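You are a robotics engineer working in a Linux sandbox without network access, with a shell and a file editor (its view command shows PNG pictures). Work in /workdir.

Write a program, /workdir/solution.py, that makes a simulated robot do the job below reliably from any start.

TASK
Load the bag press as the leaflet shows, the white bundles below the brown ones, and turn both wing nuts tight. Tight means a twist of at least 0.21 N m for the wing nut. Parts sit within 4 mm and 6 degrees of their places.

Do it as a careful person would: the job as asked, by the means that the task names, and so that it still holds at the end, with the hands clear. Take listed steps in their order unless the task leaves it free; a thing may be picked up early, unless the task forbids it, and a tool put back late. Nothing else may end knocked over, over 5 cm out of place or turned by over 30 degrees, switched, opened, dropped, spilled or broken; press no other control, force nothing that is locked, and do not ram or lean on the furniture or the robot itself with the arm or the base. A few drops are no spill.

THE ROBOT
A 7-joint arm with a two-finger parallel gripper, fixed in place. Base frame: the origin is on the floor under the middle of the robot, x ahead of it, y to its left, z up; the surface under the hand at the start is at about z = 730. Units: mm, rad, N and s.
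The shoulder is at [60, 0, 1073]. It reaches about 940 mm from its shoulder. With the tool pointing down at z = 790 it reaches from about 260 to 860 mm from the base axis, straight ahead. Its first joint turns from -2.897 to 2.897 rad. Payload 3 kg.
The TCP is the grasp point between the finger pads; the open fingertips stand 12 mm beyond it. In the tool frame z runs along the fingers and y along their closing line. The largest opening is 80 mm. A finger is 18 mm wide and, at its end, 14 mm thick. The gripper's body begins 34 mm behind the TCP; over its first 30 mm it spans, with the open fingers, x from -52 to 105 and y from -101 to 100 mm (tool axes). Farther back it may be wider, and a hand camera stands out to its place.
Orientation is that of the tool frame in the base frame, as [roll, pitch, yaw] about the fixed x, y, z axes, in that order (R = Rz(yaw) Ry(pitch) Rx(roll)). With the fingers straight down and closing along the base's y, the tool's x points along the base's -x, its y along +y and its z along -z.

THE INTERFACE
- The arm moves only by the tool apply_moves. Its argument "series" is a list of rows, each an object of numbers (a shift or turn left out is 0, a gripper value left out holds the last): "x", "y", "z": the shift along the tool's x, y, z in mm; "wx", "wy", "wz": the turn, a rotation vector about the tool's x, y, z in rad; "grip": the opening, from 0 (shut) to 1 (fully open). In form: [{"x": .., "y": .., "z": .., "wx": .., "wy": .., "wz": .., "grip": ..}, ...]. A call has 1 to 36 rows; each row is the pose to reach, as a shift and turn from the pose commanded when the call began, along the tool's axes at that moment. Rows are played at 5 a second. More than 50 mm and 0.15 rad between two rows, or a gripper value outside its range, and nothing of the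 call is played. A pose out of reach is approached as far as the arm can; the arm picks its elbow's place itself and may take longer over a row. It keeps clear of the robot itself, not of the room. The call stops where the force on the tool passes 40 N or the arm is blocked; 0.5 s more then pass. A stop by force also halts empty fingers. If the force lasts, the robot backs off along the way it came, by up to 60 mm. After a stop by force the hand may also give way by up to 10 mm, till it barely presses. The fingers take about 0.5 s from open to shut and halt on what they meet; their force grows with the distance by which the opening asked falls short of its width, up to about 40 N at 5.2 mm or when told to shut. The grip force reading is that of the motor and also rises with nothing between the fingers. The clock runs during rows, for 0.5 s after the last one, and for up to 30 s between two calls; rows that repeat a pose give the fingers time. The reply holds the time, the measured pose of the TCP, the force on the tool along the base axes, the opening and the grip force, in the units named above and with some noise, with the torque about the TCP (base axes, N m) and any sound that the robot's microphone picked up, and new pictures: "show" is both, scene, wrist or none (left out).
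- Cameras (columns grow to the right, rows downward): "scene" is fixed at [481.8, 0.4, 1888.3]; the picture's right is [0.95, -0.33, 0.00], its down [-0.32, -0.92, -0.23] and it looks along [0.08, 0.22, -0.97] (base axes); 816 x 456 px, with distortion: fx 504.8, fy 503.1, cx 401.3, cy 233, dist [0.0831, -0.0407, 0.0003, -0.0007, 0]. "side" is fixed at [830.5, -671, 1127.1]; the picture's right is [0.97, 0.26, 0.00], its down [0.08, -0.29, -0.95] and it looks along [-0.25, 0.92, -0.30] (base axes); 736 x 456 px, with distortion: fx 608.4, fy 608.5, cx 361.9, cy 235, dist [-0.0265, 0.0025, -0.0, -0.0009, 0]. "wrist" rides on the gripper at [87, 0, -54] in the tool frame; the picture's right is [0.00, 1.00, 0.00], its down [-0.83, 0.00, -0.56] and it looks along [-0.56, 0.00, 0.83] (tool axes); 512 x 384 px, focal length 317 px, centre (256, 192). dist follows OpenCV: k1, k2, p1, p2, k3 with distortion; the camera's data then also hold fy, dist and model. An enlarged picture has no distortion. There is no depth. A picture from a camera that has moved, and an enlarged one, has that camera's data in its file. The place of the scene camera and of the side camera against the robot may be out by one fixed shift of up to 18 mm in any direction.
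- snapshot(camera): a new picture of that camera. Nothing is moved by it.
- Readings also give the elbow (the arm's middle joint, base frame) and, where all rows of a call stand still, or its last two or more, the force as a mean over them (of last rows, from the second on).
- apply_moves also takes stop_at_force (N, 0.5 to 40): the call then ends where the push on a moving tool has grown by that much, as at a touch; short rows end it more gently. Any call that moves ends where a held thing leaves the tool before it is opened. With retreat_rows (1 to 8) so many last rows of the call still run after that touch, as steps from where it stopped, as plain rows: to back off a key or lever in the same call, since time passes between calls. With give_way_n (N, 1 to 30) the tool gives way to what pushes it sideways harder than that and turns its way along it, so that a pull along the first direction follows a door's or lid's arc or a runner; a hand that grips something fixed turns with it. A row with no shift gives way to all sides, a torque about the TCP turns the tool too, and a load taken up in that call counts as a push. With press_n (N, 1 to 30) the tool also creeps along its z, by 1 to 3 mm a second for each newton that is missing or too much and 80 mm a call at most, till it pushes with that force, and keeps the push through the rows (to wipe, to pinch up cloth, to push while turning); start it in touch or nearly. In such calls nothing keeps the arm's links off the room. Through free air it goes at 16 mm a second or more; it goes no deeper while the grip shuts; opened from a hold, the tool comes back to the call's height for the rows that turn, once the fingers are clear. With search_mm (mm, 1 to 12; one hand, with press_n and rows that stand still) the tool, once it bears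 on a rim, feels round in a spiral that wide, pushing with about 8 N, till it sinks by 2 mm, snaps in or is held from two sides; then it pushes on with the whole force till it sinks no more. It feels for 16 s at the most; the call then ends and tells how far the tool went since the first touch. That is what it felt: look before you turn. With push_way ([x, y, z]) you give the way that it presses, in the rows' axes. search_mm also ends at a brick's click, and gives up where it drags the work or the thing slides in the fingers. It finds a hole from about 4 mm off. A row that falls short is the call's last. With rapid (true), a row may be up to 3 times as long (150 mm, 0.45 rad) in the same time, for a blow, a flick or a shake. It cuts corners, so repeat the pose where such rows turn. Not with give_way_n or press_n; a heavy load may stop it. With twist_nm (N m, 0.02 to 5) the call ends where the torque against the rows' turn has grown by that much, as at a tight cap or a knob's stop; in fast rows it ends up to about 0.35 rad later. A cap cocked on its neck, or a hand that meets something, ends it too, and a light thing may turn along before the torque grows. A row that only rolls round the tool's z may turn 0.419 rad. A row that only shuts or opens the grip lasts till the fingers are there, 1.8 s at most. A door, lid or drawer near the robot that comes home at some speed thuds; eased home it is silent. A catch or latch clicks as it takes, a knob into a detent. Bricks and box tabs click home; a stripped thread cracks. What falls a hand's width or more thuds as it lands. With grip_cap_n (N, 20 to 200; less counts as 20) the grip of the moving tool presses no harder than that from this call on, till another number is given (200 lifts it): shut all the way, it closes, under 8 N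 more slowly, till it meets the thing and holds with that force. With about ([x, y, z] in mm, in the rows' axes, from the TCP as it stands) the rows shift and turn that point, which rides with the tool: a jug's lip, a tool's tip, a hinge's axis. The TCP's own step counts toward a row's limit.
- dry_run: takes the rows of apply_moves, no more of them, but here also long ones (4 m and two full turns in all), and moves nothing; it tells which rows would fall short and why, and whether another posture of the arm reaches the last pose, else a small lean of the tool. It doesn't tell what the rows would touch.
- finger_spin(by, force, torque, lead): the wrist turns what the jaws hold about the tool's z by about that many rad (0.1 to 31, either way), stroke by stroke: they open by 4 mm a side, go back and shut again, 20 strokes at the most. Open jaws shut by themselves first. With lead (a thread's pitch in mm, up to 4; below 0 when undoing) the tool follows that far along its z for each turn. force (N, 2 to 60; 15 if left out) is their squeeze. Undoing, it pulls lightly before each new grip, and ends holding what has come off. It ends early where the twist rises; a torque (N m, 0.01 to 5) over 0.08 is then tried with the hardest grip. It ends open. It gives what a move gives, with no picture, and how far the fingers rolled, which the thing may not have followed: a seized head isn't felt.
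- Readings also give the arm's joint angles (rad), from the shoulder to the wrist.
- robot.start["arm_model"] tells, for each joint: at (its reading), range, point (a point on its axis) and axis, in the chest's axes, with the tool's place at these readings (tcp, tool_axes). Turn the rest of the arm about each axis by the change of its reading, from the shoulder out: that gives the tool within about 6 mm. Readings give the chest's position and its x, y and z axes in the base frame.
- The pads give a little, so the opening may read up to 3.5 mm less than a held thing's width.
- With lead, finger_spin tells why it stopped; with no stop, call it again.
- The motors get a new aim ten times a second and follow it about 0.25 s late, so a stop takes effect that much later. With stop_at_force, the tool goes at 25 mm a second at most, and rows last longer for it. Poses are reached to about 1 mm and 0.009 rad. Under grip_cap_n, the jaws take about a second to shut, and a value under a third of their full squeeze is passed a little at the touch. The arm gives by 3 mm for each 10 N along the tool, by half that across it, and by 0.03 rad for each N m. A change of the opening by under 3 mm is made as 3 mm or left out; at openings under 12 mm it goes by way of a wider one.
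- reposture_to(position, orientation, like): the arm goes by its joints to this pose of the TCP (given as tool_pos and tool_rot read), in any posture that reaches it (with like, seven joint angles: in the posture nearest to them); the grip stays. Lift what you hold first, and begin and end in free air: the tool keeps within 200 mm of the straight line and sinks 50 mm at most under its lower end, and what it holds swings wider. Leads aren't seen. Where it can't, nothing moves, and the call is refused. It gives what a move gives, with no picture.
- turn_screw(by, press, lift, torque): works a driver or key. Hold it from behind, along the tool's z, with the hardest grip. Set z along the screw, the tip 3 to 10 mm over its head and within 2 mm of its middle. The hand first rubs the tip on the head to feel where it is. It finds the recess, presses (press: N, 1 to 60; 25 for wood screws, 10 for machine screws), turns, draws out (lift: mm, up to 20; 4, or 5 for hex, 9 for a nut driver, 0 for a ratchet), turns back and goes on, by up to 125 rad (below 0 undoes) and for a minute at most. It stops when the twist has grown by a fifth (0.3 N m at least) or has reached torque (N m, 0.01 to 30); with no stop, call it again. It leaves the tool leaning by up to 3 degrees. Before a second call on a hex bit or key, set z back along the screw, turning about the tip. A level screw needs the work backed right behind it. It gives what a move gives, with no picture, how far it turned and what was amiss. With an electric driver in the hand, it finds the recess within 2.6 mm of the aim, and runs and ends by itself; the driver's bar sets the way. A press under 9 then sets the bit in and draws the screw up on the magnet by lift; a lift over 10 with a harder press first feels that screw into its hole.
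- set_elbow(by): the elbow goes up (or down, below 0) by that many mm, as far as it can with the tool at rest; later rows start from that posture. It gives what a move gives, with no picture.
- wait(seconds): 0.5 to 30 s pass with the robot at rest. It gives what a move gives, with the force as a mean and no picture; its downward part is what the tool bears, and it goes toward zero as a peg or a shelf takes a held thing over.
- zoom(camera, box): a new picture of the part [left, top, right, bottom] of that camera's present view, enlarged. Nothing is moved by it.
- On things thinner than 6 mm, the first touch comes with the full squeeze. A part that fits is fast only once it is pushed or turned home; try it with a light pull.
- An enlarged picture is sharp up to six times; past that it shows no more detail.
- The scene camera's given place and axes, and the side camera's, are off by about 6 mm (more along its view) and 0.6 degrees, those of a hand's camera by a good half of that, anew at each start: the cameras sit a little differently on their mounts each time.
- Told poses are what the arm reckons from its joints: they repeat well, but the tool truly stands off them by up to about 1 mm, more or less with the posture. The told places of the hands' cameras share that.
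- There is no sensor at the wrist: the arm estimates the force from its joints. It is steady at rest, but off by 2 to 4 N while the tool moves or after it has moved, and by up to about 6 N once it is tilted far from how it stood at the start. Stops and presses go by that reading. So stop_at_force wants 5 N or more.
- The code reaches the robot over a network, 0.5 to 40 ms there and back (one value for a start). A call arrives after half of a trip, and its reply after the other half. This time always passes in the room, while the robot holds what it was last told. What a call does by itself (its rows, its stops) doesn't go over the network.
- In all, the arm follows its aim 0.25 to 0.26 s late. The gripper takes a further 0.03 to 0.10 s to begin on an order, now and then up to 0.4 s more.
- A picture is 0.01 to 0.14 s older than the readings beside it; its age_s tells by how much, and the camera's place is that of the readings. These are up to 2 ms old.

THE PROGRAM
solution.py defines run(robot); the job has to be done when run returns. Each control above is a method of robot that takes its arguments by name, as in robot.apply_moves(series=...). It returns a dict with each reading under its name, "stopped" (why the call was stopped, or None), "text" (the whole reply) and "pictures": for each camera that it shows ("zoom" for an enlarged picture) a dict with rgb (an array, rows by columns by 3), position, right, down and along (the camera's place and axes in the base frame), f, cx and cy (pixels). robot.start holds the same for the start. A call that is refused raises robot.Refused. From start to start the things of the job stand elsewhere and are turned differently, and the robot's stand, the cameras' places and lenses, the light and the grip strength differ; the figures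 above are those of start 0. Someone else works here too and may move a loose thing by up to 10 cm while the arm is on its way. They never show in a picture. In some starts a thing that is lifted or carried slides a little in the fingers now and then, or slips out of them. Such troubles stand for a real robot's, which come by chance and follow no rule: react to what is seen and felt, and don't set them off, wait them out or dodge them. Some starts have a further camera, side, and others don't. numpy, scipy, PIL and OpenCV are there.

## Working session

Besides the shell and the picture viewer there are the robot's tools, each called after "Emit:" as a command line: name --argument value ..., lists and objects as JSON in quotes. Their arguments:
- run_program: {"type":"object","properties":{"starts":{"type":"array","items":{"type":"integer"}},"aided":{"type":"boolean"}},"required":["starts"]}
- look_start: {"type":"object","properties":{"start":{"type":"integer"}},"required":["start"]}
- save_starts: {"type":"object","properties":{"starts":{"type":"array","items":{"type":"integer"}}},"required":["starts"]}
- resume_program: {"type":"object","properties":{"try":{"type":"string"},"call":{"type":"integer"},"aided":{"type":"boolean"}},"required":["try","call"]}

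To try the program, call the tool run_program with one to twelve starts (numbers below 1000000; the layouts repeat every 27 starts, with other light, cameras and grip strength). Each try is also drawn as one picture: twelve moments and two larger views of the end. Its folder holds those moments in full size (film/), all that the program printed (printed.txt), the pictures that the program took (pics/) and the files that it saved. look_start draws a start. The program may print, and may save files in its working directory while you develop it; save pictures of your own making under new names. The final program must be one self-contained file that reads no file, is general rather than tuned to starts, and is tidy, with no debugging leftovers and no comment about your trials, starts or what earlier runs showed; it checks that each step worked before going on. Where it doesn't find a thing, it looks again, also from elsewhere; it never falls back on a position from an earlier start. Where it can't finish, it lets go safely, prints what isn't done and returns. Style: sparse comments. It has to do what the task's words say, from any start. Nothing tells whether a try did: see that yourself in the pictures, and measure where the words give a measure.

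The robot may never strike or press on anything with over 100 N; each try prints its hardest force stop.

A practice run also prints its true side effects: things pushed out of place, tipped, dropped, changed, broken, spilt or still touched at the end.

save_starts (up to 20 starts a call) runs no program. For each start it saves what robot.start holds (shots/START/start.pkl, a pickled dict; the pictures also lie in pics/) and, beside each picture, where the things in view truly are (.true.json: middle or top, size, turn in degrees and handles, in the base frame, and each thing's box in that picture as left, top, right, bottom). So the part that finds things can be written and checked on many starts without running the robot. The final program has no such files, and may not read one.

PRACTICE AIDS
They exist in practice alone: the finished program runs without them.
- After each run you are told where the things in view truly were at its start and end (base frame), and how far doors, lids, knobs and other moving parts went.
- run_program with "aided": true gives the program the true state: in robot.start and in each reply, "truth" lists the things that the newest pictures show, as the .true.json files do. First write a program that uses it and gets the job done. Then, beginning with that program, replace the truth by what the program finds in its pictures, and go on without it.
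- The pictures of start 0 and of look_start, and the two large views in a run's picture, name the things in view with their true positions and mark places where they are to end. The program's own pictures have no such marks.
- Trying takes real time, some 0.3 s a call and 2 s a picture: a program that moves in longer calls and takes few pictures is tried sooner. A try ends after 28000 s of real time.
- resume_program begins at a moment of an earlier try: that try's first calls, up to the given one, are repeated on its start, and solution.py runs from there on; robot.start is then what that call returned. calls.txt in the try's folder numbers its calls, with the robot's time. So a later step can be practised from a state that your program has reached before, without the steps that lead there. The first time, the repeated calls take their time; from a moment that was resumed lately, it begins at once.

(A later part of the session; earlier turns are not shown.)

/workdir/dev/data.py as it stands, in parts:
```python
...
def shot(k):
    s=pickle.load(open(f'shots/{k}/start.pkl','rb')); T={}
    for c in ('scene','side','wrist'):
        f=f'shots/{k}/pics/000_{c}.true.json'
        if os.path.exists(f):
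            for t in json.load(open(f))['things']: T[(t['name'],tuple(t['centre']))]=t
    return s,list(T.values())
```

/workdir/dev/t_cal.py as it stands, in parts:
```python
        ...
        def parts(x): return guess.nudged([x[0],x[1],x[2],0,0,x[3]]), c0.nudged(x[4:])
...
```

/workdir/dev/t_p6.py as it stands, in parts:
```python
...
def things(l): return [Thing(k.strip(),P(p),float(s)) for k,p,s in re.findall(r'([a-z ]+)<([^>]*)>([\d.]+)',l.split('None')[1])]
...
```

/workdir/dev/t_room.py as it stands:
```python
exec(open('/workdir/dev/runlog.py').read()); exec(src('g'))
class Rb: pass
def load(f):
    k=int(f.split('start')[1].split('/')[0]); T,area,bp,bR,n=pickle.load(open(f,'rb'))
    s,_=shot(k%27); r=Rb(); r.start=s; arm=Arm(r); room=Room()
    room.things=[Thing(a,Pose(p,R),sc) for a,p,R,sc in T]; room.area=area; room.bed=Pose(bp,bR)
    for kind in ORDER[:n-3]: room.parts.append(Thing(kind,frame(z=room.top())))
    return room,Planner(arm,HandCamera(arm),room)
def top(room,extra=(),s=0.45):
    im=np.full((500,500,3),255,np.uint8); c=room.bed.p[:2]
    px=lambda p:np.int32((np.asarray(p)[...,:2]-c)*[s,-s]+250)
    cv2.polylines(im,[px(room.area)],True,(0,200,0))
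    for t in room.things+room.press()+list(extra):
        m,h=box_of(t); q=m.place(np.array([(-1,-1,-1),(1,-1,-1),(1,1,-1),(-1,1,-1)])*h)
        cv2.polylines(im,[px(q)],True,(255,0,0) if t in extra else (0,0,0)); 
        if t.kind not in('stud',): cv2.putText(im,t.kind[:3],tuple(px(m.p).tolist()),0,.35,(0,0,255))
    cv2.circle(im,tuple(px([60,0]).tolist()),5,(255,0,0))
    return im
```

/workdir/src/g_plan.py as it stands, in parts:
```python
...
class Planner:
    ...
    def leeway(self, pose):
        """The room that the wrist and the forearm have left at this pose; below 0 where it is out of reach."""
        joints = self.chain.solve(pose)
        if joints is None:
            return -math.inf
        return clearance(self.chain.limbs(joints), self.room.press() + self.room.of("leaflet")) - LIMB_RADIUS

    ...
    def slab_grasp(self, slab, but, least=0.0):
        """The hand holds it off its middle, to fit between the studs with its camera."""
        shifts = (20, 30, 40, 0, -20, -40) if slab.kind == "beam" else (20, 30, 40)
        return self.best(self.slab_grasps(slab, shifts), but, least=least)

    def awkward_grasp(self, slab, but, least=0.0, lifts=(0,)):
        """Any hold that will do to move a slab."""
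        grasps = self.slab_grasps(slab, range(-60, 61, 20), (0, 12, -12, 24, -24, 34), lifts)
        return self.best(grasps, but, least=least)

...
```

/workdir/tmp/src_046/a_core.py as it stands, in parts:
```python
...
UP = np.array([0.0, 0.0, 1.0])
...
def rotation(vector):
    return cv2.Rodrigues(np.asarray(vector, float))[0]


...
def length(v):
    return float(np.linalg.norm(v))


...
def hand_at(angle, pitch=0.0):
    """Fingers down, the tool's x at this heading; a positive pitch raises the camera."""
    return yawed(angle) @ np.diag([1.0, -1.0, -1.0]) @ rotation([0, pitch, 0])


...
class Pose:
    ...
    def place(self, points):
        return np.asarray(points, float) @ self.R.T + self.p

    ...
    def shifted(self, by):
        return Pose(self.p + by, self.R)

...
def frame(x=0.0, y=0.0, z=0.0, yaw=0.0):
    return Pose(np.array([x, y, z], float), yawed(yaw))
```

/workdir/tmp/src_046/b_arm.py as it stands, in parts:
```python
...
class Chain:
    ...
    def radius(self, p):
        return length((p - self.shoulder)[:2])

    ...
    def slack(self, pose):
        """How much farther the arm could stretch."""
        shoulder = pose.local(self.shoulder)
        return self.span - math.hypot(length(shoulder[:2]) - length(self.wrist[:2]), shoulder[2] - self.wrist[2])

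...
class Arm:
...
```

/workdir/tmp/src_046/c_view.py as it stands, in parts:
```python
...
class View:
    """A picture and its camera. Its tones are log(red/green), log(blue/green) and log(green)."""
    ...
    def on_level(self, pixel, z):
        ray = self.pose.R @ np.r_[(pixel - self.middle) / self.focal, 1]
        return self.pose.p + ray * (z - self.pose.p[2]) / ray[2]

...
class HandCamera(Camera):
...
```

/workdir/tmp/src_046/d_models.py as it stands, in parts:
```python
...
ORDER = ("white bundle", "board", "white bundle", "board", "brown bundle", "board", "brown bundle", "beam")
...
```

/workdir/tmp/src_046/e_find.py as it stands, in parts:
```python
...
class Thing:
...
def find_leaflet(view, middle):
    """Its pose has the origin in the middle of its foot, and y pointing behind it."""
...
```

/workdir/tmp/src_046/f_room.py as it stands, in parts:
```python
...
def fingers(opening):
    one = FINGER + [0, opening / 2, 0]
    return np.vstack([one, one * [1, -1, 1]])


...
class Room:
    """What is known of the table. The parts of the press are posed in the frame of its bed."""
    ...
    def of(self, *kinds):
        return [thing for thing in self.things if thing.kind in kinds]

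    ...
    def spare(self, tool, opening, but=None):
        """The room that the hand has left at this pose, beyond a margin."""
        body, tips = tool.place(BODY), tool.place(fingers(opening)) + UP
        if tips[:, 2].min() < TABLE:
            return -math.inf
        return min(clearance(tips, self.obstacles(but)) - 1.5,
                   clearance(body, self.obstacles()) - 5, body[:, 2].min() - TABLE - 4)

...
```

```bash
cd /workdir; dev/lg 046_start1027 . 200 | grep -n -E 'lay_slab|!!|STOP|drag|move_slab' | sed -n 1,90p | cut -c1-200
```

```text
10:> lay_slab #40
34:> lay_slab #62
59:> lay_slab #92
83:> lay_slab #122
108:> lay_slab #153
132:> lay_slab #181
157:> lay_slab #214
169:STOP #228 stopped in row 5: the held thing left the tool; the commanded pose is now the measured one
170:!! hold_over stopped in row 5: the held thing left the tool; the commanded pose is now the measured one
181:> lay_slab #236
211:> lay_slab #280
226:= drag beam<888.8 -6.0 730.0 115.8>0.89 -> [<891.9 -5.4 766.7 h10.8/25.0> [[5.2, -10.8, 0.0] [10.4, -21.6, 0.0] [15.7, -32.4, 0.0]]]
227:> drag beam<888.8 -6.0 730.0 115.8>0.89 <891.9 -5.4 766.7 h10.8/25.0> [[5.2, -10.8, 0.0] [10.4, -21.6, 0.0] [15.7, -32.4, 0.0]] #290
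233:= drag beam<891.6 -10.4 730.0 115.7>0.89 -> [<894.6 -9.8 766.7 h10.7/25.0> [[5.2, -10.8, 0.0] [10.4, -21.6, 0.0]]]
234:> drag beam<891.6 -10.4 730.0 115.7>0.89 <894.6 -9.8 766.7 h10.7/25.0> [[5.2, -10.8, 0.0] [10.4, -21.6, 0.0]] #306
239:= drag beam<894.9 -13.1 730.0 115.9>0.86 -> [<900.4 -13.5 765.9 h-4.1/15.0> [[-5.6, -16.0, 0.0] [-11.1, -32.1, 0.0] [-5.9, -42.9, 0.0]]]
240:> drag beam<894.9 -13.1 730.0 115.9>0.86 <900.4 -13.5 765.9 h-4.1/15.0> [[-5.6, -16.0, 0.0] [-11.1, -32.1, 0.0] [-5.9, -42.9, 0.0]] #320
247:= drag beam<894.5 -18.0 730.0 115.9>0.84 -> [<897.5 -17.5 766.7 h10.9/25.0> [[5.2, -10.8, 0.0] [10.5, -21.6, 0.0]]]
248:> drag beam<894.5 -18.0 730.0 115.9>0.84 <897.5 -17.5 766.7 h10.9/25.0> [[5.2, -10.8, 0.0] [10.5, -21.6, 0.0]] #339
253:= drag beam<896.0 -19.4 730.0 115.8>0.82 -> [<899.0 -18.8 766.7 h10.8/25.0> [[5.2, -10.8, 0.0]]]
254:> drag beam<896.0 -19.4 730.0 115.8>0.82 <899.0 -18.8 766.7 h10.8/25.0> [[5.2, -10.8, 0.0]] #352
259:= drag beam<897.4 -21.6 730.0 115.8>0.81 -> [<899.8 -19.5 766.7 h-139.2/-25.0> [[5.2, -10.8, 0.0] [-0.3, -26.8, 0.0]]]
260:> drag beam<897.4 -21.6 730.0 115.8>0.81 <899.8 -19.5 766.7 h-139.2/-25.0> [[5.2, -10.8, 0.0] [-0.3, -26.8, 0.0]] #365
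266:= drag beam<897.8 -24.7 730.0 115.8>0.82 -> [<900.1 -22.7 766.7 h-139.2/-25.0> [[5.2, -10.8, 0.0] [-0.4, -26.8, 0.0]]]
267:> drag beam<897.8 -24.7 730.0 115.8>0.82 <900.1 -22.7 766.7 h-139.2/-25.0> [[5.2, -10.8, 0.0] [-0.4, -26.8, 0.0]] #379
274:= drag beam<898.2 -26.6 730.0 115.4>0.85 -> [<900.6 -24.6 766.7 h-139.6/-25.0> [[5.1, -10.8, 0.0] [-0.6, -26.8, 0.0]]]
275:> drag beam<898.2 -26.6 730.0 115.4>0.85 <900.6 -24.6 766.7 h-139.6/-25.0> [[5.1, -10.8, 0.0] [-0.6, -26.8, 0.0]] #396
281:!! lay_slab the beam can't be brought into reach
292:> lay_slab #418
298:= drag beam<898.6 -30.0 730.0 115.6>0.88 -> [<901.7 -30.2 766.7 h-4.4/25.0> [[5.2, -10.8, 0.0] [-0.5, -26.8, 0.0] [4.7, -37.7, 0.0] [-0.9, -53.7, 0.0]]]
299:> drag beam<898.6 -30.0 730.0 115.6>0.88 <901.7 -30.2 766.7 h-4.4/25.0> [[5.2, -10.8, 0.0] [-0.5, -26.8, 0.0] [4.7, -37.7, 0.0] [-0.9, -53.7, 0.0]] #423
306:= drag beam<901.1 -39.3 730.0 115.3>0.86 -> [<904.2 -39.6 766.7 h-4.7/25.0> [[5.1, -10.9, 0.0] [-0.6, -26.8, 0.0] [4.5, -37.7, 0.0]]]
307:> drag beam<901.1 -39.3 730.0 115.3>0.86 <904.2 -39.6 766.7 h-4.7/25.0> [[5.1, -10.9, 0.0] [-0.6, -26.8, 0.0] [4.5, -37.7, 0.0]] #444
313:= drag beam<904.1 -46.2 730.0 115.5>0.83 -> [<907.0 -47.2 766.7 h-19.5/25.0> [[-5.7, -16.0, 0.0] [-0.5, -26.8, 0.0] [-6.1, -42.8, 0.0] [-1.0, -53.7, 0.0]]]
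314:> drag beam<904.1 -46.2 730.0 115.5>0.83 <907.0 -47.2 766.7 h-19.5/25.0> [[-5.7, -16.0, 0.0] [-0.5, -26.8, 0.0] [-6.1, -42.8, 0.0] [-1.0, -53.7, 0.0]] #459
320:= drag beam<906.6 -55.3 730.0 115.6>0.80 -> [<909.2 -57.0 766.7 h-34.4/25.0> [[-5.6, -16.0, 0.0] [-11.3, -32.0, 0.0] [-16.9, -48.0, 0.0] [-22.6, -64.0, 0.0] +1]]
321:> drag beam<906.6 -55.3 730.0 115.6>0.80 <909.2 -57.0 766.7 h-34.4/25.0> [[-5.6, -16.0, 0.0] [-11.3, -32.0, 0.0] [-16.9, -48.0, 0.0] [-22.6, -64.0, 0.0] +1] #475
328:= drag beam<894.3 -93.9 730.0 114.8>0.85 -> [<896.9 -95.7 766.7 h-35.2/25.0> [[5.0, -10.9, 0.0] [10.1, -21.8, 0.0] [4.2, -37.7, 0.0] [-1.7, -53.6, 0.0]]]
329:> drag beam<894.3 -93.9 730.0 114.8>0.85 <896.9 -95.7 766.7 h-35.2/25.0> [[5.0, -10.9, 0.0] [10.1, -21.8, 0.0] [4.2, -37.7, 0.0] [-1.7, -53.6, 0.0]] #496
336:= drag beam<896.2 -100.2 730.0 114.7>0.86 -> [<898.7 -102.0 766.7 h-35.3/25.0> [[5.0, -10.9, 0.0] [10.0, -21.8, 0.0] [4.2, -37.7, 0.0] [-1.7, -53.6, 0.0]]]
337:> drag beam<896.2 -100.2 730.0 114.7>0.86 <898.7 -102.0 766.7 h-35.3/25.0> [[5.0, -10.9, 0.0] [10.0, -21.8, 0.0] [4.2, -37.7, 0.0] [-1.7, -53.6, 0.0]] #516
343:= drag beam<898.2 -103.1 730.0 114.7>0.86 -> [<900.7 -104.9 766.7 h-35.3/25.0> [[5.0, -10.9, 0.0] [-0.9, -26.8, 0.0] [-6.7, -42.7, 0.0]]]
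344:> drag beam<898.2 -103.1 730.0 114.7>0.86 <900.7 -104.9 766.7 h-35.3/25.0> [[5.0, -10.9, 0.0] [-0.9, -26.8, 0.0] [-6.7, -42.7, 0.0]] #531
349:= drag beam<891.7 -125.8 730.0 114.5>0.78 -> [<894.2 -127.6 766.7 h-35.5/25.0> [[5.0, -10.9, 0.0] [-1.0, -26.8, 0.0]]]
350:> drag beam<891.7 -125.8 730.0 114.5>0.78 <894.2 -127.6 766.7 h-35.5/25.0> [[5.0, -10.9, 0.0] [-1.0, -26.8, 0.0]] #545
355:!! lay_slab the beam can't be brought into reach
366:> lay_slab #567
372:= drag beam<892.6 -127.7 730.0 114.5>0.88 -> [<895.1 -129.5 766.7 h-35.5/25.0> [[5.0, -10.9, 0.0] [-1.0, -26.8, 0.0]]]
373:> drag beam<892.6 -127.7 730.0 114.5>0.88 <895.1 -129.5 766.7 h-35.5/25.0> [[5.0, -10.9, 0.0] [-1.0, -26.8, 0.0]] #573
379:= drag beam<893.7 -131.0 730.0 114.5>0.90 -> [<896.2 -132.8 766.7 h-35.5/25.0> [[5.0, -10.9, 0.0]]]
380:> drag beam<893.7 -131.0 730.0 114.5>0.90 <896.2 -132.8 766.7 h-35.5/25.0> [[5.0, -10.9, 0.0]] #590
385:= drag beam<894.9 -133.0 730.0 114.5>0.84 -> [<897.5 -134.8 766.7 h-35.5/25.0> [[5.0, -10.9, 0.0]]]
386:> drag beam<894.9 -133.0 730.0 114.5>0.84 <897.5 -134.8 766.7 h-35.5/25.0> [[5.0, -10.9, 0.0]] #603
391:= drag beam<895.7 -134.2 730.0 114.5>0.80 -> [<898.5 -132.9 766.7 h-155.5/-25.0> [[-6.0, -15.9, 0.0] [-11.9, -31.8, 0.0] [-6.9, -42.7, 0.0]]]
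392:> drag beam<895.7 -134.2 730.0 114.5>0.80 <898.5 -132.9 766.7 h-155.5/-25.0> [[-6.0, -15.9, 0.0] [-11.9, -31.8, 0.0] [-6.9, -42.7, 0.0]] #615
399:= drag beam<896.1 -138.2 730.0 114.4>0.89 -> [<899.0 -136.9 766.7 h-155.6/-25.0> [[-6.0, -15.9, 0.0] [-11.9, -31.8, 0.0] [-7.0, -42.7, 0.0]]]
400:> drag beam<896.1 -138.2 730.0 114.4>0.89 <899.0 -136.9 766.7 h-155.6/-25.0> [[-6.0, -15.9, 0.0] [-11.9, -31.8, 0.0] [-7.0, -42.7, 0.0]] #631
406:= drag beam<895.4 -145.9 730.0 114.5>0.87 -> [<898.2 -144.6 766.7 h-155.5/-25.0> [[-5.9, -15.9, 0.0] [-11.9, -31.8, 0.0]]]
407:> drag beam<895.4 -145.9 730.0 114.5>0.87 <898.2 -144.6 766.7 h-155.5/-25.0> [[-5.9, -15.9, 0.0] [-11.9, -31.8, 0.0]] #643
412:= drag beam<895.3 -147.4 730.0 114.4>0.82 -> [<898.1 -146.1 766.7 h-155.6/-25.0> [[-6.0, -15.9, 0.0] [-11.9, -31.8, 0.0]]]
413:> drag beam<895.3 -147.4 730.0 114.4>0.82 <898.1 -146.1 766.7 h-155.6/-25.0> [[-6.0, -15.9, 0.0] [-11.9, -31.8, 0.0]] #653
418:= drag beam<895.5 -147.8 730.0 114.4>0.87 -> [<898.3 -146.5 766.7 h-155.6/-25.0> [[-6.0, -15.9, 0.0] [-11.9, -31.8, 0.0]]]
419:> drag beam<895.5 -147.8 730.0 114.4>0.87 <898.3 -146.5 766.7 h-155.6/-25.0> [[-6.0, -15.9, 0.0] [-11.9, -31.8, 0.0]] #663
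424:!! lay_slab the beam can't be brought into reach
435:> lay_slab #682
444:= drag beam<887.9 -164.6 730.0 114.4>0.90 -> [<890.7 -163.3 766.7 h-155.6/-25.0> [[-6.0, -15.9, 0.0] [-1.0, -26.8, 0.0] [-7.0, -42.7, 0.0] [-12.9, -58.6, 0.0] +6]]
445:> drag beam<887.9 -164.6 730.0 114.4>0.90 <890.7 -163.3 766.7 h-155.6/-25.0> [[-6.0, -15.9, 0.0] [-1.0, -26.8, 0.0] [-7.0, -42.7, 0.0] [-12.9, -58.6, 0.0] +6] #694
455:= drag beam<887.4 -173.8 730.0 114.4>0.89 -> [<890.5 -173.3 766.7 h-170.6/-25.0> [[5.0, -10.9, 0.0] [-1.0, -26.8, 0.0] [-7.0, -42.7, 0.0] [-12.9, -58.6, 0.0] +5]]
456:> drag beam<887.4 -173.8 730.0 114.4>0.89 <890.5 -173.3 766.7 h-170.6/-25.0> [[5.0, -10.9, 0.0] [-1.0, -26.8, 0.0] [-7.0, -42.7, 0.0] [-12.9, -58.6, 0.0] +5] #717
461:= drag beam<887.8 -177.1 730.0 114.3>0.78 -> [<890.8 -176.6 766.7 h-170.7/-25.0> [[4.9, -10.9, 0.0] [-1.0, -26.8, 0.0] [-7.0, -42.7, 0.0] [-13.0, -58.6, 0.0] +5]]
462:> drag beam<887.8 -177.1 730.0 114.3>0.78 <890.8 -176.6 766.7 h-170.7/-25.0> [[4.9, -10.9, 0.0] [-1.0, -26.8, 0.0] [-7.0, -42.7, 0.0] [-13.0, -58.6, 0.0] +5] #727
656:STOP #969 stopped in row 3: the held thing left the tool; the commanded pose is now the measured one
657:!! set_down the nut slipped out
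```

```bash
cd /workdir; dev/lg 046_start1027 . 260 | sed -n '1,9p;226,246p;455,500p' | cut -c1-230; ls runs/046_start1027 runs/046_start1000
```

```text
> get_bearings #0
= read_scene . leaflet<1009.9 37.1 730.0 -88.8>0.99 brown bundle<662.4 194.7 730.0 1.0>0.95 bed<728.8 -7.5 730.0 89.2>0.93 board<683.2 -201.8 730.0 175.0>0.96 board<732.7 -309.2 730.0 1.5>0.95 white bundle<564.4 -52.5 730.0 102.5>
= adjust [[-1 .] [1 .] [-1 .] [1 .]] 15 -> 1.00 <725.7 -11.7 730.0 89.8> <1.2 1.0 4.1 0.0/0.1/-0.1> <0.0 0.0 0.0 0.0>
= adjust [[-1 .] [1 .] [-1 .] [1 .] +8] 12 -> 1.00 <725.3 -11.3 730.0 89.9> <1.0 1.1 3.9 -0.1/0.2/-0.1> <-0.5 0.4 -0.3 0.0>
= adjust [[-1 .] [1 .] [-1 .] [1 .] +8] 3 -> 1.00 <725.3 -11.3 730.0 89.9> <1.0 1.1 3.9 -0.1/0.2/-0.1> <-0.5 0.4 -0.3 0.0>
= slabs_in . [725.3, -11.3, 730.0] -> [beam<888.4 -6.2 730.0 115.5>0.81 rest<816.6 278.1 730.0 99.7>0.77]
= slabs_in . [725.3, -11.3, 730.0] -> [board<683.0 -205.3 730.0 175.6>0.86 white bundle<562.6 -58.2 730.0 104.0>0.82 brown bundle<658.0 188.7 730.0 0.8>0.66 white bundle<611.1 323.1 730.0 86.9>0.57]
= register . [[[728.8, -7.5, 730.0] [725.3, -11.3, 730.0]] [[892.6, -3.5, 730.0] [888.4, -6.2, 730.0]] [[825.6, 280.1, 730.0] [816.6, 278.1, 730.0]] [[683.2, -201.8, 730.0] [683.0, -205.3, 730.0]] +2] <-2.2 -14.4 -4.3 0.8>
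= read_scene . leaflet<1005.9 25.1 730.0 -87.8>0.99 brown bundle<656.5 189.2 730.0 1.4>0.91 board<682.8 -205.4 730.0 175.7>0.95 board<733.5 -311.7 730.0 2.6>0.95 white bundle<562.5 -58.3 730.0 104.2>0.93 board<671.2 -467.3 730.0 1
= drag beam<888.8 -6.0 730.0 115.8>0.89 -> [<891.9 -5.4 766.7 h10.8/25.0> [[5.2, -10.8, 0.0] [10.4, -21.6, 0.0] [15.7, -32.4, 0.0]]]
> drag beam<888.8 -6.0 730.0 115.8>0.89 <891.9 -5.4 766.7 h10.8/25.0> [[5.2, -10.8, 0.0] [10.4, -21.6, 0.0] [15.7, -32.4, 0.0]] #290
= lower 759.89 6 29 -> False <892.3 -5.3 767.7 h11.1/25.2> F [-0.5, 1.4, 1.8] T -0.14 op 0.00 15: the force on the tool chan
> measure_slab beam<904.7 -36.4 730.0 115.8>0.89 #299
= slabs_in . [904.7, -36.4, 730.0] -> [beam<891.7 -9.7 730.0 115.9>0.84]
= slabs_in . [891.7, -9.7, 730.0] -> [beam<891.6 -10.4 730.0 115.7>0.89]
< measure_slab beam<891.6 -10.4 730.0 115.7>0.89
= drag beam<891.6 -10.4 730.0 115.7>0.89 -> [<894.6 -9.8 766.7 h10.7/25.0> [[5.2, -10.8, 0.0] [10.4, -21.6, 0.0]]]
> drag beam<891.6 -10.4 730.0 115.7>0.89 <894.6 -9.8 766.7 h10.7/25.0> [[5.2, -10.8, 0.0] [10.4, -21.6, 0.0]] #306
= lower 759.73 6 29 -> False <895.5 -10.0 767.5 h10.8/24.9> F [-0.4, 0.6, 3.9] T 0.17 op 0.00 15: the force on the tool chan
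> measure_slab beam<902.9 -30.8 730.0 115.7>0.89 #316
= slabs_in . [902.9, -30.8, 730.0] -> [beam<894.9 -13.1 730.0 115.9>0.86]
< measure_slab beam<894.9 -13.1 730.0 115.9>0.86
= drag beam<894.9 -13.1 730.0 115.9>0.86 -> [<900.4 -13.5 765.9 h-4.1/15.0> [[-5.6, -16.0, 0.0] [-11.1, -32.1, 0.0] [-5.9, -42.9, 0.0]]]
> drag beam<894.9 -13.1 730.0 115.9>0.86 <900.4 -13.5 765.9 h-4.1/15.0> [[-5.6, -16.0, 0.0] [-11.1, -32.1, 0.0] [-5.9, -42.9, 0.0]] #320
= lower 758.91 6 29 -> False <901.0 -13.5 767.0 h-4.4/14.8> F [0.0, 2.1, 0.7] T 0.08 op 0.00 16: the force on the tool chan
> measure_slab beam<889.2 -54.7 730.0 115.9>0.86 #329
= slabs_in . [889.2, -54.7, 730.0] -> []
= slabs_in . [889.2, -54.7, 730.0] -> [beam<894.4 -17.9 730.0 115.9>0.78]
= slabs_in . [894.4, -17.9, 730.0] -> [beam<894.5 -18.0 730.0 115.9>0.84]
< measure_slab beam<894.5 -18.0 730.0 115.9>0.84
= drag beam<887.4 -173.8 730.0 114.4>0.89 -> [<890.5 -173.3 766.7 h-170.6/-25.0> [[5.0, -10.9, 0.0] [-1.0, -26.8, 0.0] [-7.0, -42.7, 0.0] [-12.9, -58.6, 0.0] +5]]
> drag beam<887.4 -173.8 730.0 114.4>0.89 <890.5 -173.3 766.7 h-170.6/-25.0> [[5.0, -10.9, 0.0] [-1.0, -26.8, 0.0] [-7.0, -42.7, 0.0] [-12.9, -58.6, 0.0] +5] #717
= lower 759.69 6 29 -> False <891.7 -174.5 768.2 h-170.4/-25.0> F [1.2, 1.1, 1.8] T 0.23 op 0.00 16: the force on the tool chan
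> measure_slab beam<889.7 -194.9 730.0 114.4>0.89 #724
= slabs_in . [889.7, -194.9, 730.0] -> [beam<887.8 -177.1 730.0 114.3>0.78]
< measure_slab beam<887.8 -177.1 730.0 114.3>0.78
= drag beam<887.8 -177.1 730.0 114.3>0.78 -> [<890.8 -176.6 766.7 h-170.7/-25.0> [[4.9, -10.9, 0.0] [-1.0, -26.8, 0.0] [-7.0, -42.7, 0.0] [-13.0, -58.6, 0.0] +5]]
> drag beam<887.8 -177.1 730.0 114.3>0.78 <890.8 -176.6 766.7 h-170.7/-25.0> [[4.9, -10.9, 0.0] [-1.0, -26.8, 0.0] [-7.0, -42.7, 0.0] [-13.0, -58.6, 0.0] +5] #727
= lower 759.53 6 29 -> False <890.2 -177.5 767.7 h-170.5/-25.2> F [0.3, -0.4, 4.6] T 0.23 op 0.00 15: the force on the tool chan
> measure_slab beam<825.6 -273.4 730.0 114.3>0.78 #739
= slabs_in . [825.6, -273.4, 730.0] -> []
= slabs_in . [825.6, -273.4, 730.0] -> [beam<840.1 -230.4 730.0 110.0>0.83]
= slabs_in . [840.1, -230.4, 730.0] -> [beam<840.2 -230.6 730.0 110.0>0.87]
< measure_slab beam<840.2 -230.6 730.0 110.0>0.87
> pick beam<840.2 -230.6 730.0 110.0>0.87 G<826.5 -193.0 743.5 h-70.0/0.0>68 #746
= settle <826.5 -193.0 785.5 h-70.0/0.0> <826.6 -192.5 785.5 h-69.9/0.1>
> check beam<840.2 -230.6 730.0 110.0>0.87 #754
fit <0.4 -0.1 -0.4 0.1> 0.98
> take beam<840.2 -230.6 730.0 110.0>0.87 G<826.5 -193.0 743.5 h-70.0/0.0>68 #755
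= lower 743.50 8 -> True <826.8 -193.0 743.3 h-69.9/0.1> F [-0.1, 2.1, 0.3] T 0.10 op 68.00 
= grip 0 -> 56.10 <826.8 -193.1 743.4 h-69.9/0.1> F [0.0, 2.1, 0.6] T 0.23 op 56.10 
> hold_over [<725.3 -11.3 838.0 89.9> <725.3 -11.3 838.0 -90.1>] 4 #757
= in_hand beam [-0.0, -0.4, 0.7] [0.0, -0.0, -0.1] 0.99
= settle <725.0 28.5 890.1 h-90.1/0.2> <725.1 28.7 889.7 h-90.1/0.1>
< hold_over <725.0 28.5 852.1 h-90.1/0.2>
= lower 850.07 8 -> True <725.3 28.7 850.7 h-90.1/0.2> F [0.8, 1.1, 0.4] T 0.35 op 56.10 
= grip 70.10 -> 70.00 <725.5 28.6 851.2 h-90.1/0.2> F [0.6, 0.9, 1.0] T 0.36 op 70.00 
> slab_laid #765
. fit_stud 0.96
= stud_tip -1 4.71 -> [725.1, -119.2, 872.0]
. fit_stud 0.96
= stud_tip 1 4.71 -> [725.7, 96.8, 872.0]
= find_studs <725.4 -11.2 730.0 89.8>
= top_slab beam -> beam<725.0 -11.1 837.9 89.9>0.60
< slab_laid True
> put_washer -1 #771
. fit_stud 0.96
= stud_tip -1 4.71 -> [724.9, -119.4, 872.0]
> measure_metal washer<828.5 201.4 746.0 -0.0>0.89 #773
. fit_nut [<825.7 164.8 753.9 -0.3/68.3/-100.2> 0.41]
. fit_washer [<828.4 201.9 746.0 0.0/0.1/0.0> 0.95]
. greyness 1.00
= identify . washer<828.5 201.4 746.0 -0.0>0.89 -> washer<828.4 201.9 746.0 0.0/0.1/0.0>0.95
< measure_metal washer<828.5 201.7 746.0 -0.0>0.91
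> pick washer<828.5 201.7 746.0 -0.0>0.91 G<832.5 198.2 759.7 h-41.0/8.0>40 #779
= settle <832.5 198.2 791.7 h-41.0/8.0> <832.3 198.2 791.8 h-41.1/7.8>
runs/046_start1000:
calls.txt
film
film.png
log.txt
pics
printed.txt
solution.py

runs/046_start1027:
calls.txt
film
film.png
log.txt
pics
printed.txt
solution.py
```

View /workdir/runs/046_start1027/film.png

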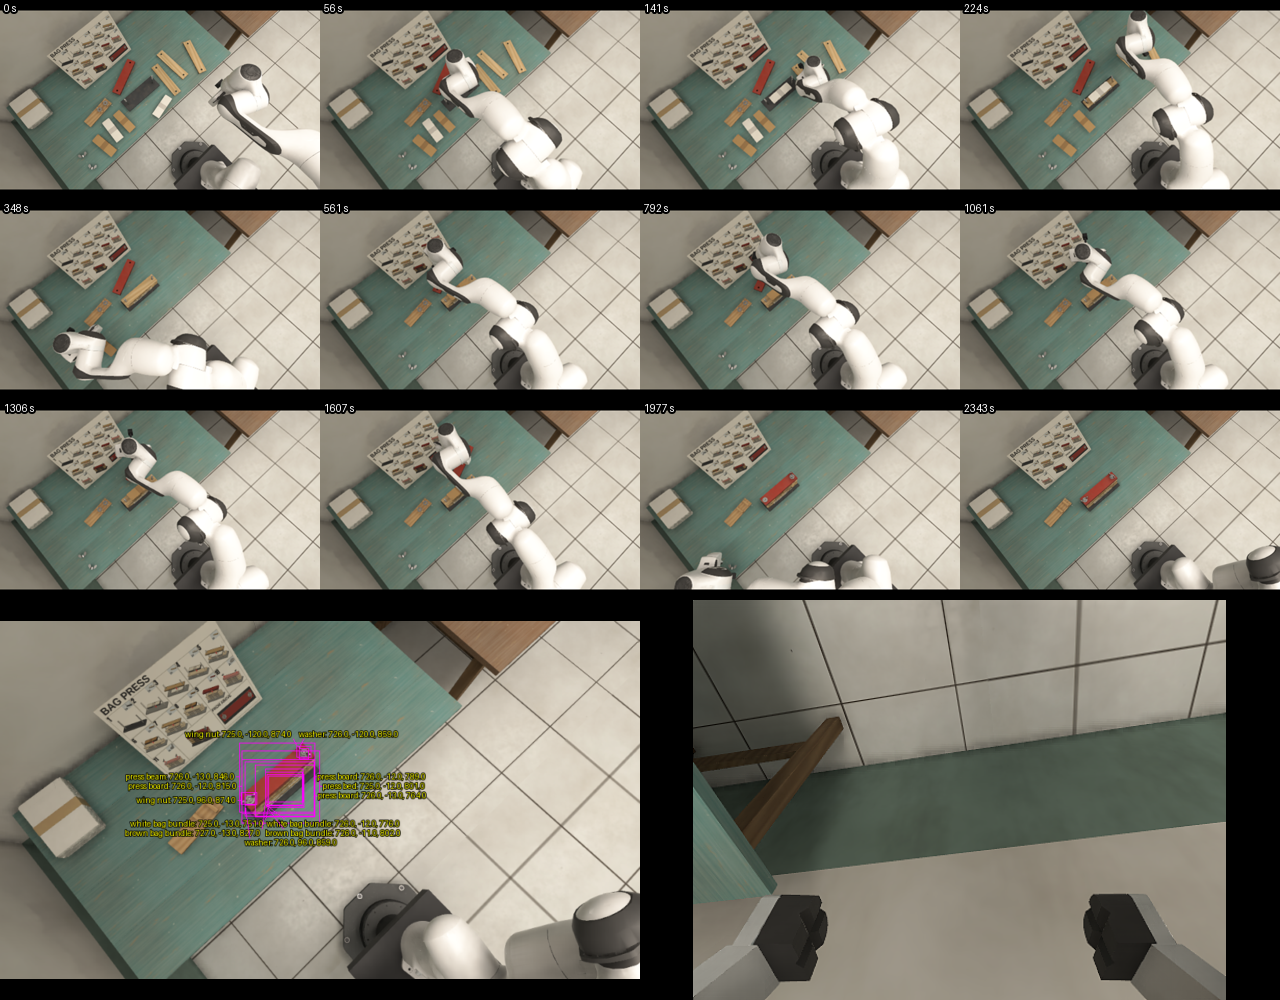

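```bash
cd /workdir; cat > tmp/t9.py <<'E'
exec(open('/workdir/dev/t_room.py').read())
s,_=shot(1); r=Rb(); r.start=s; arm=Arm(r); room=Room()
room.bed=frame(725.3,-11.3,730,radians(89.9)); room.things=[Thing('leaflet',frame(1005.9,25.1,730,radians(-87.8))),Thing('rest',frame(816.6,278.1,730,radians(99.7)))]
beam=Thing('beam',frame(888.8,-6,730,radians(115.8))); room.things.append(beam)
plan=Planner(arm,HandCamera(arm),room)
for n in (0,7):
  for kind in ORDER[:n]: room.parts.append(Thing(kind,frame(z=room.top())))
  print('layers',n)
  for end,lean,pitch in product((0,pi),(-13,-10,-7,0,7,10,13),(0,12,-12,24,-24,34)):
    out=[]
    for shift in range(-100,101,20):
        along=beam.pose@frame(yaw=end); R=along.R@hand_at(0,radians(pitch))@rotation([radians(lean),0,0])
        z=1.5-(fingers(68)@R.T)[:,2].min()
        tool=Pose(along.place([-shift,0,z]),R); tool=tool.shifted(-along.R[:,1]*(along.R[:,1]@R[:,2])*9)
        sl=arm.chain.slack(tool)
        if sl>-4:
            sp=min(room.spare(tool.shifted(a*UP),68,beam) for a in (0,9,18)); lw=plan.leeway(tool)
            if sp>-4: out.append('(%d s%d c%d l%.0f)'%(shift,sl,sp,lw))
    if out: print(round(math.degrees(end)),'lean',lean,'pitch',pitch,*out)
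E
python3 tmp/t9.py
```

```text
layers 0
0 lean -13 pitch 0 (-100 s47 c0 l-2) (-80 s40 c15 l14) (-60 s32 c15 l23) (-40 s24 c15 l25) (-20 s16 c15 l29) (0 s7 c15 l38) (20 s-2 c16 l-inf)
0 lean -13 pitch 12 (-100 s34 c3 l21) (-80 s26 c8 l38) (-60 s17 c12 l52) (-40 s8 c15 l60) (-20 s0 c15 l-inf)
0 lean -13 pitch -12 (-80 s51 c3 l-4) (-60 s44 c5 l1) (-40 s37 c5 l-5) (-20 s29 c5 l-6) (0 s21 c5 l-3) (20 s12 c7 l5) (40 s3 c12 l17)
0 lean -13 pitch 24 (-80 s8 c1 l64) (-60 s0 c4 l-inf)
0 lean -10 pitch 0 (-100 s38 c0 l4) (-80 s31 c18 l19) (-60 s24 c18 l25) (-40 s16 c18 l28) (-20 s7 c18 l32) (0 s-1 c18 l-inf)
0 lean -10 pitch 12 (-100 s24 c5 l26) (-80 s16 c12 l43) (-60 s8 c14 l55) (-40 s0 c14 l-inf)
0 lean -10 pitch -12 (-80 s43 c1 l0) (-60 s36 c8 l3) (-40 s29 c8 l-2) (-20 s21 c8 l-3) (0 s13 c8 l-0) (20 s5 c10 l8) (40 s-3 c11 l-inf)
0 lean -10 pitch 24 (-100 s7 c-1 l50) (-80 s-1 c3 l-inf)
0 lean -10 pitch -24 (-40 s38 c-3 l-17)
0 lean -7 pitch 0 (-100 s29 c0 l9) (-80 s22 c19 l23) (-60 s15 c21 l28) (-40 s7 c21 l31) (-20 s0 c21 l-inf)
0 lean -7 pitch 12 (-100 s15 c6 l31) (-80 s7 c13 l47) (-60 s0 c13 l-inf)
0 lean -7 pitch -12 (-80 s34 c1 l5) (-60 s28 c11 l7) (-40 s20 c11 l1) (-20 s13 c10 l0) (0 s5 c10 l4) (20 s-3 c10 l-inf)
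0 lean -7 pitch 24 (-100 s-2 c2 l-inf)
0 lean -7 pitch -24 (-40 s30 c-2 l-17)
0 lean 0 pitch 0 (-100 s7 c0 l24) (-80 s0 c19 l33)
0 lean 0 pitch -12 (-80 s12 c-1 l15) (-60 s6 c10 l15) (-40 s0 c10 l-inf)
0 lean 0 pitch -24 (-60 s15 c-1 l-1) (-40 s9 c-2 l-4)
0 lean 7 pitch -12 (-100 s-3 c-2 l-inf)
0 lean 7 pitch -24 (-80 s0 c-1 l-inf)
180 lean -10 pitch 34 (100 s-2 c0 l-inf)
180 lean -7 pitch 12 (100 s-3 c-2 l-inf)
180 lean -7 pitch 24 (80 s0 c1 l-inf)
180 lean -7 pitch 34 (80 s3 c0 l20) (100 s7 c-2 l23)
180 lean 0 pitch 0 (80 s0 c19 l33) (100 s7 c0 l24)
180 lean 0 pitch 12 (40 s0 c10 l-inf) (60 s6 c10 l15) (80 s12 c-1 l15)
180 lean 0 pitch 24 (20 s2 c0 l-14) (40 s9 c0 l-4) (60 s15 c0 l-1)
180 lean 7 pitch 0 (20 s0 c21 l-inf) (40 s7 c21 l31) (60 s15 c21 l28) (80 s22 c19 l23) (100 s29 c0 l9)
180 lean 7 pitch 12 (-20 s-3 c13 l-inf) (0 s5 c11 l4) (20 s13 c11 l0) (40 s20 c11 l1) (60 s28 c11 l7) (80 s34 c1 l5)
180 lean 7 pitch -12 (60 s0 c10 l-inf) (80 s7 c10 l47) (100 s15 c6 l31)
180 lean 7 pitch 24 (-40 s0 c2 l-18) (-20 s8 c2 l-28) (0 s16 c0 l-30) (20 s23 c0 l-27) (40 s30 c0 l-17) (60 s36 c0 l-7)
180 lean 10 pitch 0 (0 s-1 c18 l-inf) (20 s7 c18 l32) (40 s16 c18 l28) (60 s24 c18 l25) (80 s31 c18 l19) (100 s38 c0 l4)
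180 lean 10 pitch 12 (-40 s-3 c14 l-inf) (-20 s5 c10 l8) (0 s13 c8 l-0) (20 s21 c8 l-3) (40 s29 c8 l-2) (60 s36 c8 l3) (80 s43 c1 l0)
180 lean 10 pitch -12 (40 s0 c11 l-inf) (60 s8 c11 l55) (80 s16 c11 l43) (100 s24 c5 l26)
180 lean 10 pitch 24 (-60 s0 c3 l-inf) (-40 s7 c3 l-16) (-20 s16 c3 l-25) (0 s23 c-2 l-30) (20 s31 c-2 l-26) (40 s38 c-2 l-17) (60 s44 c-2 l-7)
180 lean 13 pitch 0 (-20 s-2 c16 l-inf) (0 s7 c15 l38) (20 s16 c15 l29) (40 s24 c15 l25) (60 s32 c15 l23) (80 s40 c15 l14) (100 s47 c0 l-2)
180 lean 13 pitch 12 (-40 s3 c13 l17) (-20 s12 c7 l5) (0 s21 c5 l-3) (20 s29 c5 l-6) (40 s37 c5 l-5) (60 s44 c5 l1) (80 s51 c3 l-4)
180 lean 13 pitch -12 (20 s0 c12 l-inf) (40 s8 c12 l60) (60 s17 c12 l52) (80 s26 c8 l38) (100 s34 c3 l21)
180 lean 13 pitch 24 (-80 s-3 c4 l-inf) (-60 s6 c4 l0) (-40 s14 c4 l-11) (-20 s23 c2 l-21)
layers 7
0 lean -13 pitch 0 (0 s7 c-3 l31) (20 s-2 c4 l-inf)
0 lean -13 pitch 12 (-20 s0 c-3 l-inf)
0 lean -13 pitch -12 (20 s12 c-2 l5) (40 s3 c6 l17)
0 lean -10 pitch 0 (0 s-1 c2 l-inf)
0 lean -10 pitch -12 (20 s5 c1 l8) (40 s-3 c10 l-inf)
0 lean -7 pitch 0 (-20 s0 c-1 l-inf)
0 lean -7 pitch -12 (0 s5 c-2 l4) (20 s-3 c5 l-inf)
180 lean 7 pitch 0 (20 s0 c-1 l-inf)
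180 lean 7 pitch 12 (-20 s-3 c5 l-inf) (0 s5 c-2 l4)
180 lean 7 pitch 24 (-40 s0 c2 l-18) (-20 s8 c-1 l-28)
180 lean 10 pitch 0 (0 s-1 c2 l-inf)
180 lean 10 pitch 12 (-40 s-3 c10 l-inf) (-20 s5 c1 l8)
180 lean 10 pitch 24 (-60 s0 c3 l-inf) (-40 s7 c3 l-16)
180 lean 13 pitch 0 (-20 s-2 c4 l-inf) (0 s7 c-3 l31)
180 lean 13 pitch 12 (-40 s3 c6 l17) (-20 s12 c-2 l5)
180 lean 13 pitch -12 (20 s0 c-3 l-inf)
180 lean 13 pitch 24 (-80 s-3 c4 l-inf) (-60 s6 c4 l-4) (-40 s14 c0 l-11)
```

```bash
cd /workdir; for d in runs/036* runs/041* runs/045* runs/046*; do n=$(grep -c '> drag' $d/log.txt); m=$(grep -c '> move_slab' $d/log.txt); s=${d##*start}; [ $n -gt 0 -o $m -gt 0 ] && echo "$d L$((s%27)) drags $n moves $m: $(grep -h -E '> (drag|move_slab)' $d/log.txt | head -3 | sed -E 's/ *> (drag|move_slab) ([a-z ]*)<([^>]*)>[0-9.]* G?<[^ ]* [^ ]* [^ ]* ([^>]*)>.*/\1 \2(\3) \4;/' | tr '\n' ' ')"; done | cut -c1-230; cat > tmp/t10.py <<'E'
exec(open('/workdir/dev/t_room.py').read())
N={'press bed':'bed','white bag bundle':'white bundle','brown bag bundle':'brown bundle','press board':'board','press beam':'beam','washer rest':'rest'}
def layout(k):
    s,T=shot(k); r=Rb(); r.start=s; arm=Arm(r); room=Room(); seen=[]
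    for t in T:
        if t['name'] in N and all(length(np.array(t['centre'])-p)>5 for p in seen):
            seen.append(np.array(t['centre'])); th=Thing(N[t['name']],frame(*t['centre'][:2],730,radians(t['yaw'])),1)
            if th.kind=='bed': room.bed=th.pose
            else: room.things.append(th)
    v=View(s['pictures']['scene']); room.things+=find_leaflet(v,v.on_level(v.middle,730))
    return room,Planner(arm,HandCamera(arm),room)
if __name__=='__main__':
  for k in range(27):
    room,plan=layout(k); slabs=room.of(*ORDER); rest=room.of('leaflet','rest'); res={}
    for n in (0,2,4,7):
        room.parts=room.parts[:3]
        for kind in ORDER[:n]: room.parts.append(Thing(kind,frame(z=room.top())))
        for s in slabs:
            room.things=rest+[s]
            res.setdefault(id(s),[s.kind+' r%d '%plan.chain.radius(s.pose.p)]).append('P' if plan.slab_grasp(s,s) else 'a' if plan.awkward_grasp(s,s) else '-')
    print(k,len(room.of('leaflet')),*[''.join(v)+';' for v in res.values() if v[-1]!='P'])
E
python3 tmp/t10.py
```

```text
runs/036_start28 L1 drags 3 moves 0: drag beam(888.5 -7.1 730.0 115.8/0.0/0.0) h-4.2/15.0; drag beam(853.8 -72.0 730.0 113.3/0.0/0.0) h-6.7/15.0; drag beam(845.7 -79.8 730.0 112.9/0.0/0.0) h-7.1/0.0; 
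runs/036_start30 L3 drags 2 moves 0: drag brown bundle(124.4 804.4 730.0 116.9/0.0/0.0) h131.9/25.0; drag brown bundle(251.7 549.8 730.0 45.1/0.0/0.0) h150.1/0.0; 
runs/036_start52 L25 drags 2 moves 0: drag board(675.0 180.0 730.0 51.8/0.0/0.0) h96.8/0.0; drag board(905.7 -14.0 730.0 45.9/0.0/0.0) h-29.1/25.0; 
runs/036_start53 L26 drags 1 moves 0: drag beam(538.0 541.7 730.0 140.5/0.0/0.0) h35.5/0.0; 
runs/036_start54 L0 drags 3 moves 0: drag white bundle(422.0 250.4 730.0 144.1/0.0/0.0) h144.1/0.0; drag brown bundle(489.2 693.4 730.0 166.0/0.0/0.0) h1.0/25.0; drag beam(679.6 422.4 730.0 124.1/0.0/0.0) h-160.9/0.0; 
runs/036_start55 L1 drags 4 moves 0: drag beam(888.9 -6.2 730.0 115.7/0.0/0.0) h-34.3/15.0; drag beam(877.7 -159.4 730.0 117.2/0.0/0.0) h-32.8/15.0; drag beam(877.4 -172.4 730.0 117.0/0.0/0.0) h-168.0/-25.0; 
runs/036_start56 L2 drags 2 moves 0: drag board(596.5 319.1 730.0 38.5/0.0/0.0) h-96.5/0.0; drag beam(515.3 576.7 730.0 128.7/0.0/0.0) h38.7/0.0; 
runs/036_start57 L3 drags 1 moves 0: drag brown bundle(252.9 549.5 730.0 44.9/0.0/0.0) h149.9/0.0; 
runs/036_start74 L20 drags 1 moves 0: drag board(548.9 191.6 730.0 38.1/0.0/0.0) h-66.9/0.0; 
runs/041_start1001 L2 drags 2 moves 0: drag board(596.6 319.3 730.0 38.5/0.0/0.0) h-66.5/0.0; drag beam(515.5 576.8 730.0 128.7/0.0/0.0) h38.7/0.0; 
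runs/041_start1002 L3 drags 1 moves 0: drag brown bundle(251.1 549.7 730.0 45.2/0.0/0.0) h150.2/0.0; 
runs/041_start1005 L6 drags 4 moves 0: drag beam(454.5 749.6 730.0 138.2/0.0/0.0) h33.2/25.0; drag beam(614.7 622.5 730.0 136.9/0.0/0.0) h-133.1/-15.0; drag beam(611.6 619.2 730.0 137.2/0.0/0.0) h47.2/15.0; 
runs/041_start1006 L7 drags 9 moves 1: move_slab white bundle(295.8 4.7 784.4 101.2/52.4/9.7) h-78.8/52.4; drag board(509.6 -251.4 730.0 2.2/0.0/0.0) h-132.8/0.0; drag board(510.7 -267.3 730.0 -0.6/0.0/0.0) h-150.6/0.0; 
runs/041_start1007 L8 drags 1 moves 0: drag board(528.5 164.2 730.0 41.1/0.0/0.0) h-93.9/0.0; 
runs/041_start1008 L9 drags 35 moves 1: drag board(849.6 118.3 730.0 63.8/0.0/0.0) h63.8/25.0; drag board(848.5 118.2 730.0 63.8/0.0/0.0) h63.8/25.0; drag board(846.0 116.2 730.0 63.7/0.0/0.0) h63.7/25.0; 
runs/041_start1009 L10 drags 1 moves 0: drag beam(567.2 495.9 730.0 132.7/0.0/0.0) h27.7/0.0; 
runs/041_start1010 L11 drags 5 moves 0: drag white bundle(840.8 231.8 730.0 91.2/0.0/0.0) h-43.8/25.0; drag white bundle(840.4 232.2 730.0 91.4/0.0/0.0) h-43.6/25.0; drag board(618.8 -236.8 730.0 9.5/0.0/0.0) h99.5/0.0; 
runs/041_start1011 L12 drags 4 moves 1: drag white bundle(548.6 700.6 730.0 171.2/0.0/0.0) h36.2/35.0; drag white bundle(507.8 743.9 730.0 173.1/0.0/0.0) h38.1/35.0; drag white bundle(537.8 705.3 730.0 171.3/0.0/0.0) h36.3/25.0; 
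runs/045_start1000 L1 drags 1 moves 15: drag beam(888.1 -5.8 730.0 115.8/0.0/0.0) h-19.2/15.0;   > move_slab beam<869.3 -61.0 730.0 114.9/0.0/0.0>0.92 None #275   > move_slab beam<869.8 -60.7 730.0 115.0/0.0/0.0>0.93 None #289 
runs/045_start1001 L2 drags 2 moves 0: drag board(596.1 319.2 730.0 38.5/0.0/0.0) h-66.5/0.0; drag beam(515.4 576.5 730.0 128.7/0.0/0.0) h38.7/0.0; 
runs/045_start1008 L9 drags 1 moves 0: drag board(849.7 118.8 730.0 63.8/0.0/0.0) h63.8/25.0; 
runs/045_start1012 L13 drags 1 moves 0: drag beam(522.2 582.2 730.0 119.3/0.0/0.0) h44.3/0.0; 
runs/045_start1013 L14 drags 2 moves 0: drag beam(445.6 724.9 730.0 134.9/0.0/0.0) h-0.1/25.0; drag beam(445.6 724.5 730.0 135.0/0.0/0.0) h-0.0/25.0; 
runs/045_start1014 L15 drags 1 moves 1: drag brown bundle(214.1 427.1 730.0 45.8/0.0/0.0) h-59.2/25.0; move_slab beam(360.4 661.7 730.0 133.8/0.0/3.5) h-46.2/0.0; 
runs/045_start1015 L16 drags 4 moves 0: drag white bundle(414.7 708.8 730.0 113.4/0.0/0.0) h143.4/0.0; drag brown bundle(226.2 452.0 730.0 47.5/0.0/0.0) h152.5/0.0; drag beam(494.3 426.7 730.0 132.8/0.0/0.0) h42.8/0.0; 
runs/045_start1016 L17 drags 1 moves 0: drag brown bundle(237.6 798.1 730.0 170.7/0.0/0.0) h20.7/25.0; 
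runs/045_start1017 L18 drags 3 moves 0: drag board(566.9 212.2 730.0 45.2/0.0/0.0) h-119.8/0.0; drag board(558.9 219.4 730.0 47.8/0.0/0.0) h-117.2/0.0; drag beam(520.1 501.4 730.0 127.7/0.0/0.0) h22.7/0.0; 
runs/045_start1018 L19 drags 2 moves 0: drag board(602.0 189.9 730.0 50.6/0.0/0.0) h-54.4/0.0; drag brown bundle(224.2 392.2 730.0 62.4/0.0/0.0) h137.4/0.0; 
runs/045_start1019 L20 drags 1 moves 0: drag board(549.2 191.3 730.0 38.0/0.0/0.0) h-67.0/0.0; 
runs/045_start1020 L21 drags 3 moves 1: drag board(562.2 276.5 730.0 46.3/0.0/0.0) h-43.7/0.0; drag board(585.7 260.7 730.0 48.3/0.0/0.0) h-71.7/0.0; drag board(593.2 254.3 730.0 47.0/0.0/0.0) h-73.0/0.0; 
runs/046_start1000 L1 drags 13 moves 0: drag beam(888.2 -6.2 730.0 115.8/0.0/0.0) h10.8/25.0; drag beam(885.5 -78.3 730.0 116.4/0.0/0.0) h-33.6/25.0; drag beam(890.1 -87.0 730.0 116.2/0.0/0.0) h-33.8/25.0; 
runs/046_start1021 L22 drags 2 moves 1: drag board(372.1 312.1 730.0 157.6/0.0/0.0) h-157.4/0.0; move_slab board(371.4 310.7 730.0 157.7/0.0/0.0) h-22.3/12.0; drag beam(558.5 543.6 730.0 153.9/0.0/0.0) h-41.1/0.0; 
runs/046_start1023 L24 drags 2 moves 0: drag board(692.9 196.2 730.0 38.8/0.0/0.0) h-66.2/0.0; drag beam(626.4 432.9 730.0 133.6/0.0/0.0) h43.6/0.0; 
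runs/046_start1024 L25 drags 5 moves 0: drag board(674.7 180.3 730.0 51.7/0.0/0.0) h96.7/0.0; drag board(905.7 -14.0 730.0 45.9/0.0/0.0) h-29.1/25.0; drag board(877.6 -15.3 730.0 45.4/0.0/0.0) h45.4/25.0; 
runs/046_start1025 L26 drags 3 moves 0: drag beam(537.6 542.3 730.0 140.5/0.0/0.0) h35.5/0.0; drag beam(524.0 562.0 730.0 140.7/0.0/0.0) h20.7/0.0; drag beam(520.6 568.9 730.0 140.8/0.0/0.0) h20.8/0.0; 
runs/046_start1026 L0 drags 2 moves 0: drag brown bundle(488.9 693.7 730.0 165.7/0.0/0.0) h0.7/25.0; drag beam(679.3 422.1 730.0 124.2/0.0/0.0) h-160.8/0.0; 
runs/046_start1027 L1 drags 27 moves 0: drag beam(888.8 -6.0 730.0 115.8/0.0/0.0) h10.8/25.0; drag beam(891.6 -10.4 730.0 115.7/0.0/0.0) h10.7/25.0; drag beam(894.9 -13.1 730.0 115.9/0.0/0.0) h-4.1/15.0; 
runs/046_start1028 L2 drags 3 moves 0: drag board(596.3 319.5 730.0 38.6/0.0/0.0) h173.6/0.0; drag board(619.3 293.3 730.0 37.5/0.0/0.0) h37.5/0.0; drag beam(515.0 577.0 730.0 128.8/0.0/0.0) h38.8/0.0; 
runs/046_start1029 L3 drags 1 moves 0: drag brown bundle(251.6 549.0 730.0 45.0/0.0/0.0) h150.0/0.0; 
runs/046_start1030 L4 drags 1 moves 0: drag beam(417.0 662.5 730.0 127.1/0.0/0.0) h-157.9/0.0; 
0 1 board r568 PP--; white bundle r400 PPaa; brown bundle r815 aaaa; beam r750 ----;
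1 1 board r655 PPaa; beam r828 a---;
2 1 board r624 aa--; beam r735 PP--;
3 1 white bundle r442 PP--; brown bundle r582 aaa-;
4 1 white bundle r356 PPaa; beam r692 ----;
5 1 board r578 PPa-;
6 1 board r624 PPaa; white bundle r488 PPaa; beam r847 ----;
7 1 board r516 aaaa; beam r605 PP--;
8 1 board r497 PP--; white bundle r366 PPaa;
9 1 board r625 PPaa; white bundle r435 PP--; board r797 aaaa;
10 1 white bundle r474 PP--; beam r709 PP--;
11 1 white bundle r813 ----; white bundle r496 PP--; beam r746 PP--;
12 1 white bundle r855 ----; beam r760 PP--;
13 1 board r603 PPa-; white bundle r475 PP--; beam r743 PP--;
14 1 beam r821 ----;
15 1 brown bundle r455 PP--;
16 1 white bundle r793 aaaa; board r519 PPaa; white bundle r345 PPaa; brown bundle r480 PPaa; beam r608 PP--;
17 1 board r595 PPaa; brown bundle r817 ----;
18 1 board r549 PPaa; white bundle r447 PP--; beam r680 PP--;
19 1 board r574 aaaa; brown bundle r423 PP--;
20 1 board r525 aaa-;
21 1 board r572 aaaa;
22 1 board r542 PPaa; white bundle r427 PP--;
23 1 board r615 PPaa; white bundle r438 PPaa;
24 1 board r662 aa--; beam r712 PP--;
25 1 board r640 aa--; board r846 aaaa;
26 1 beam r722 PP--;
```

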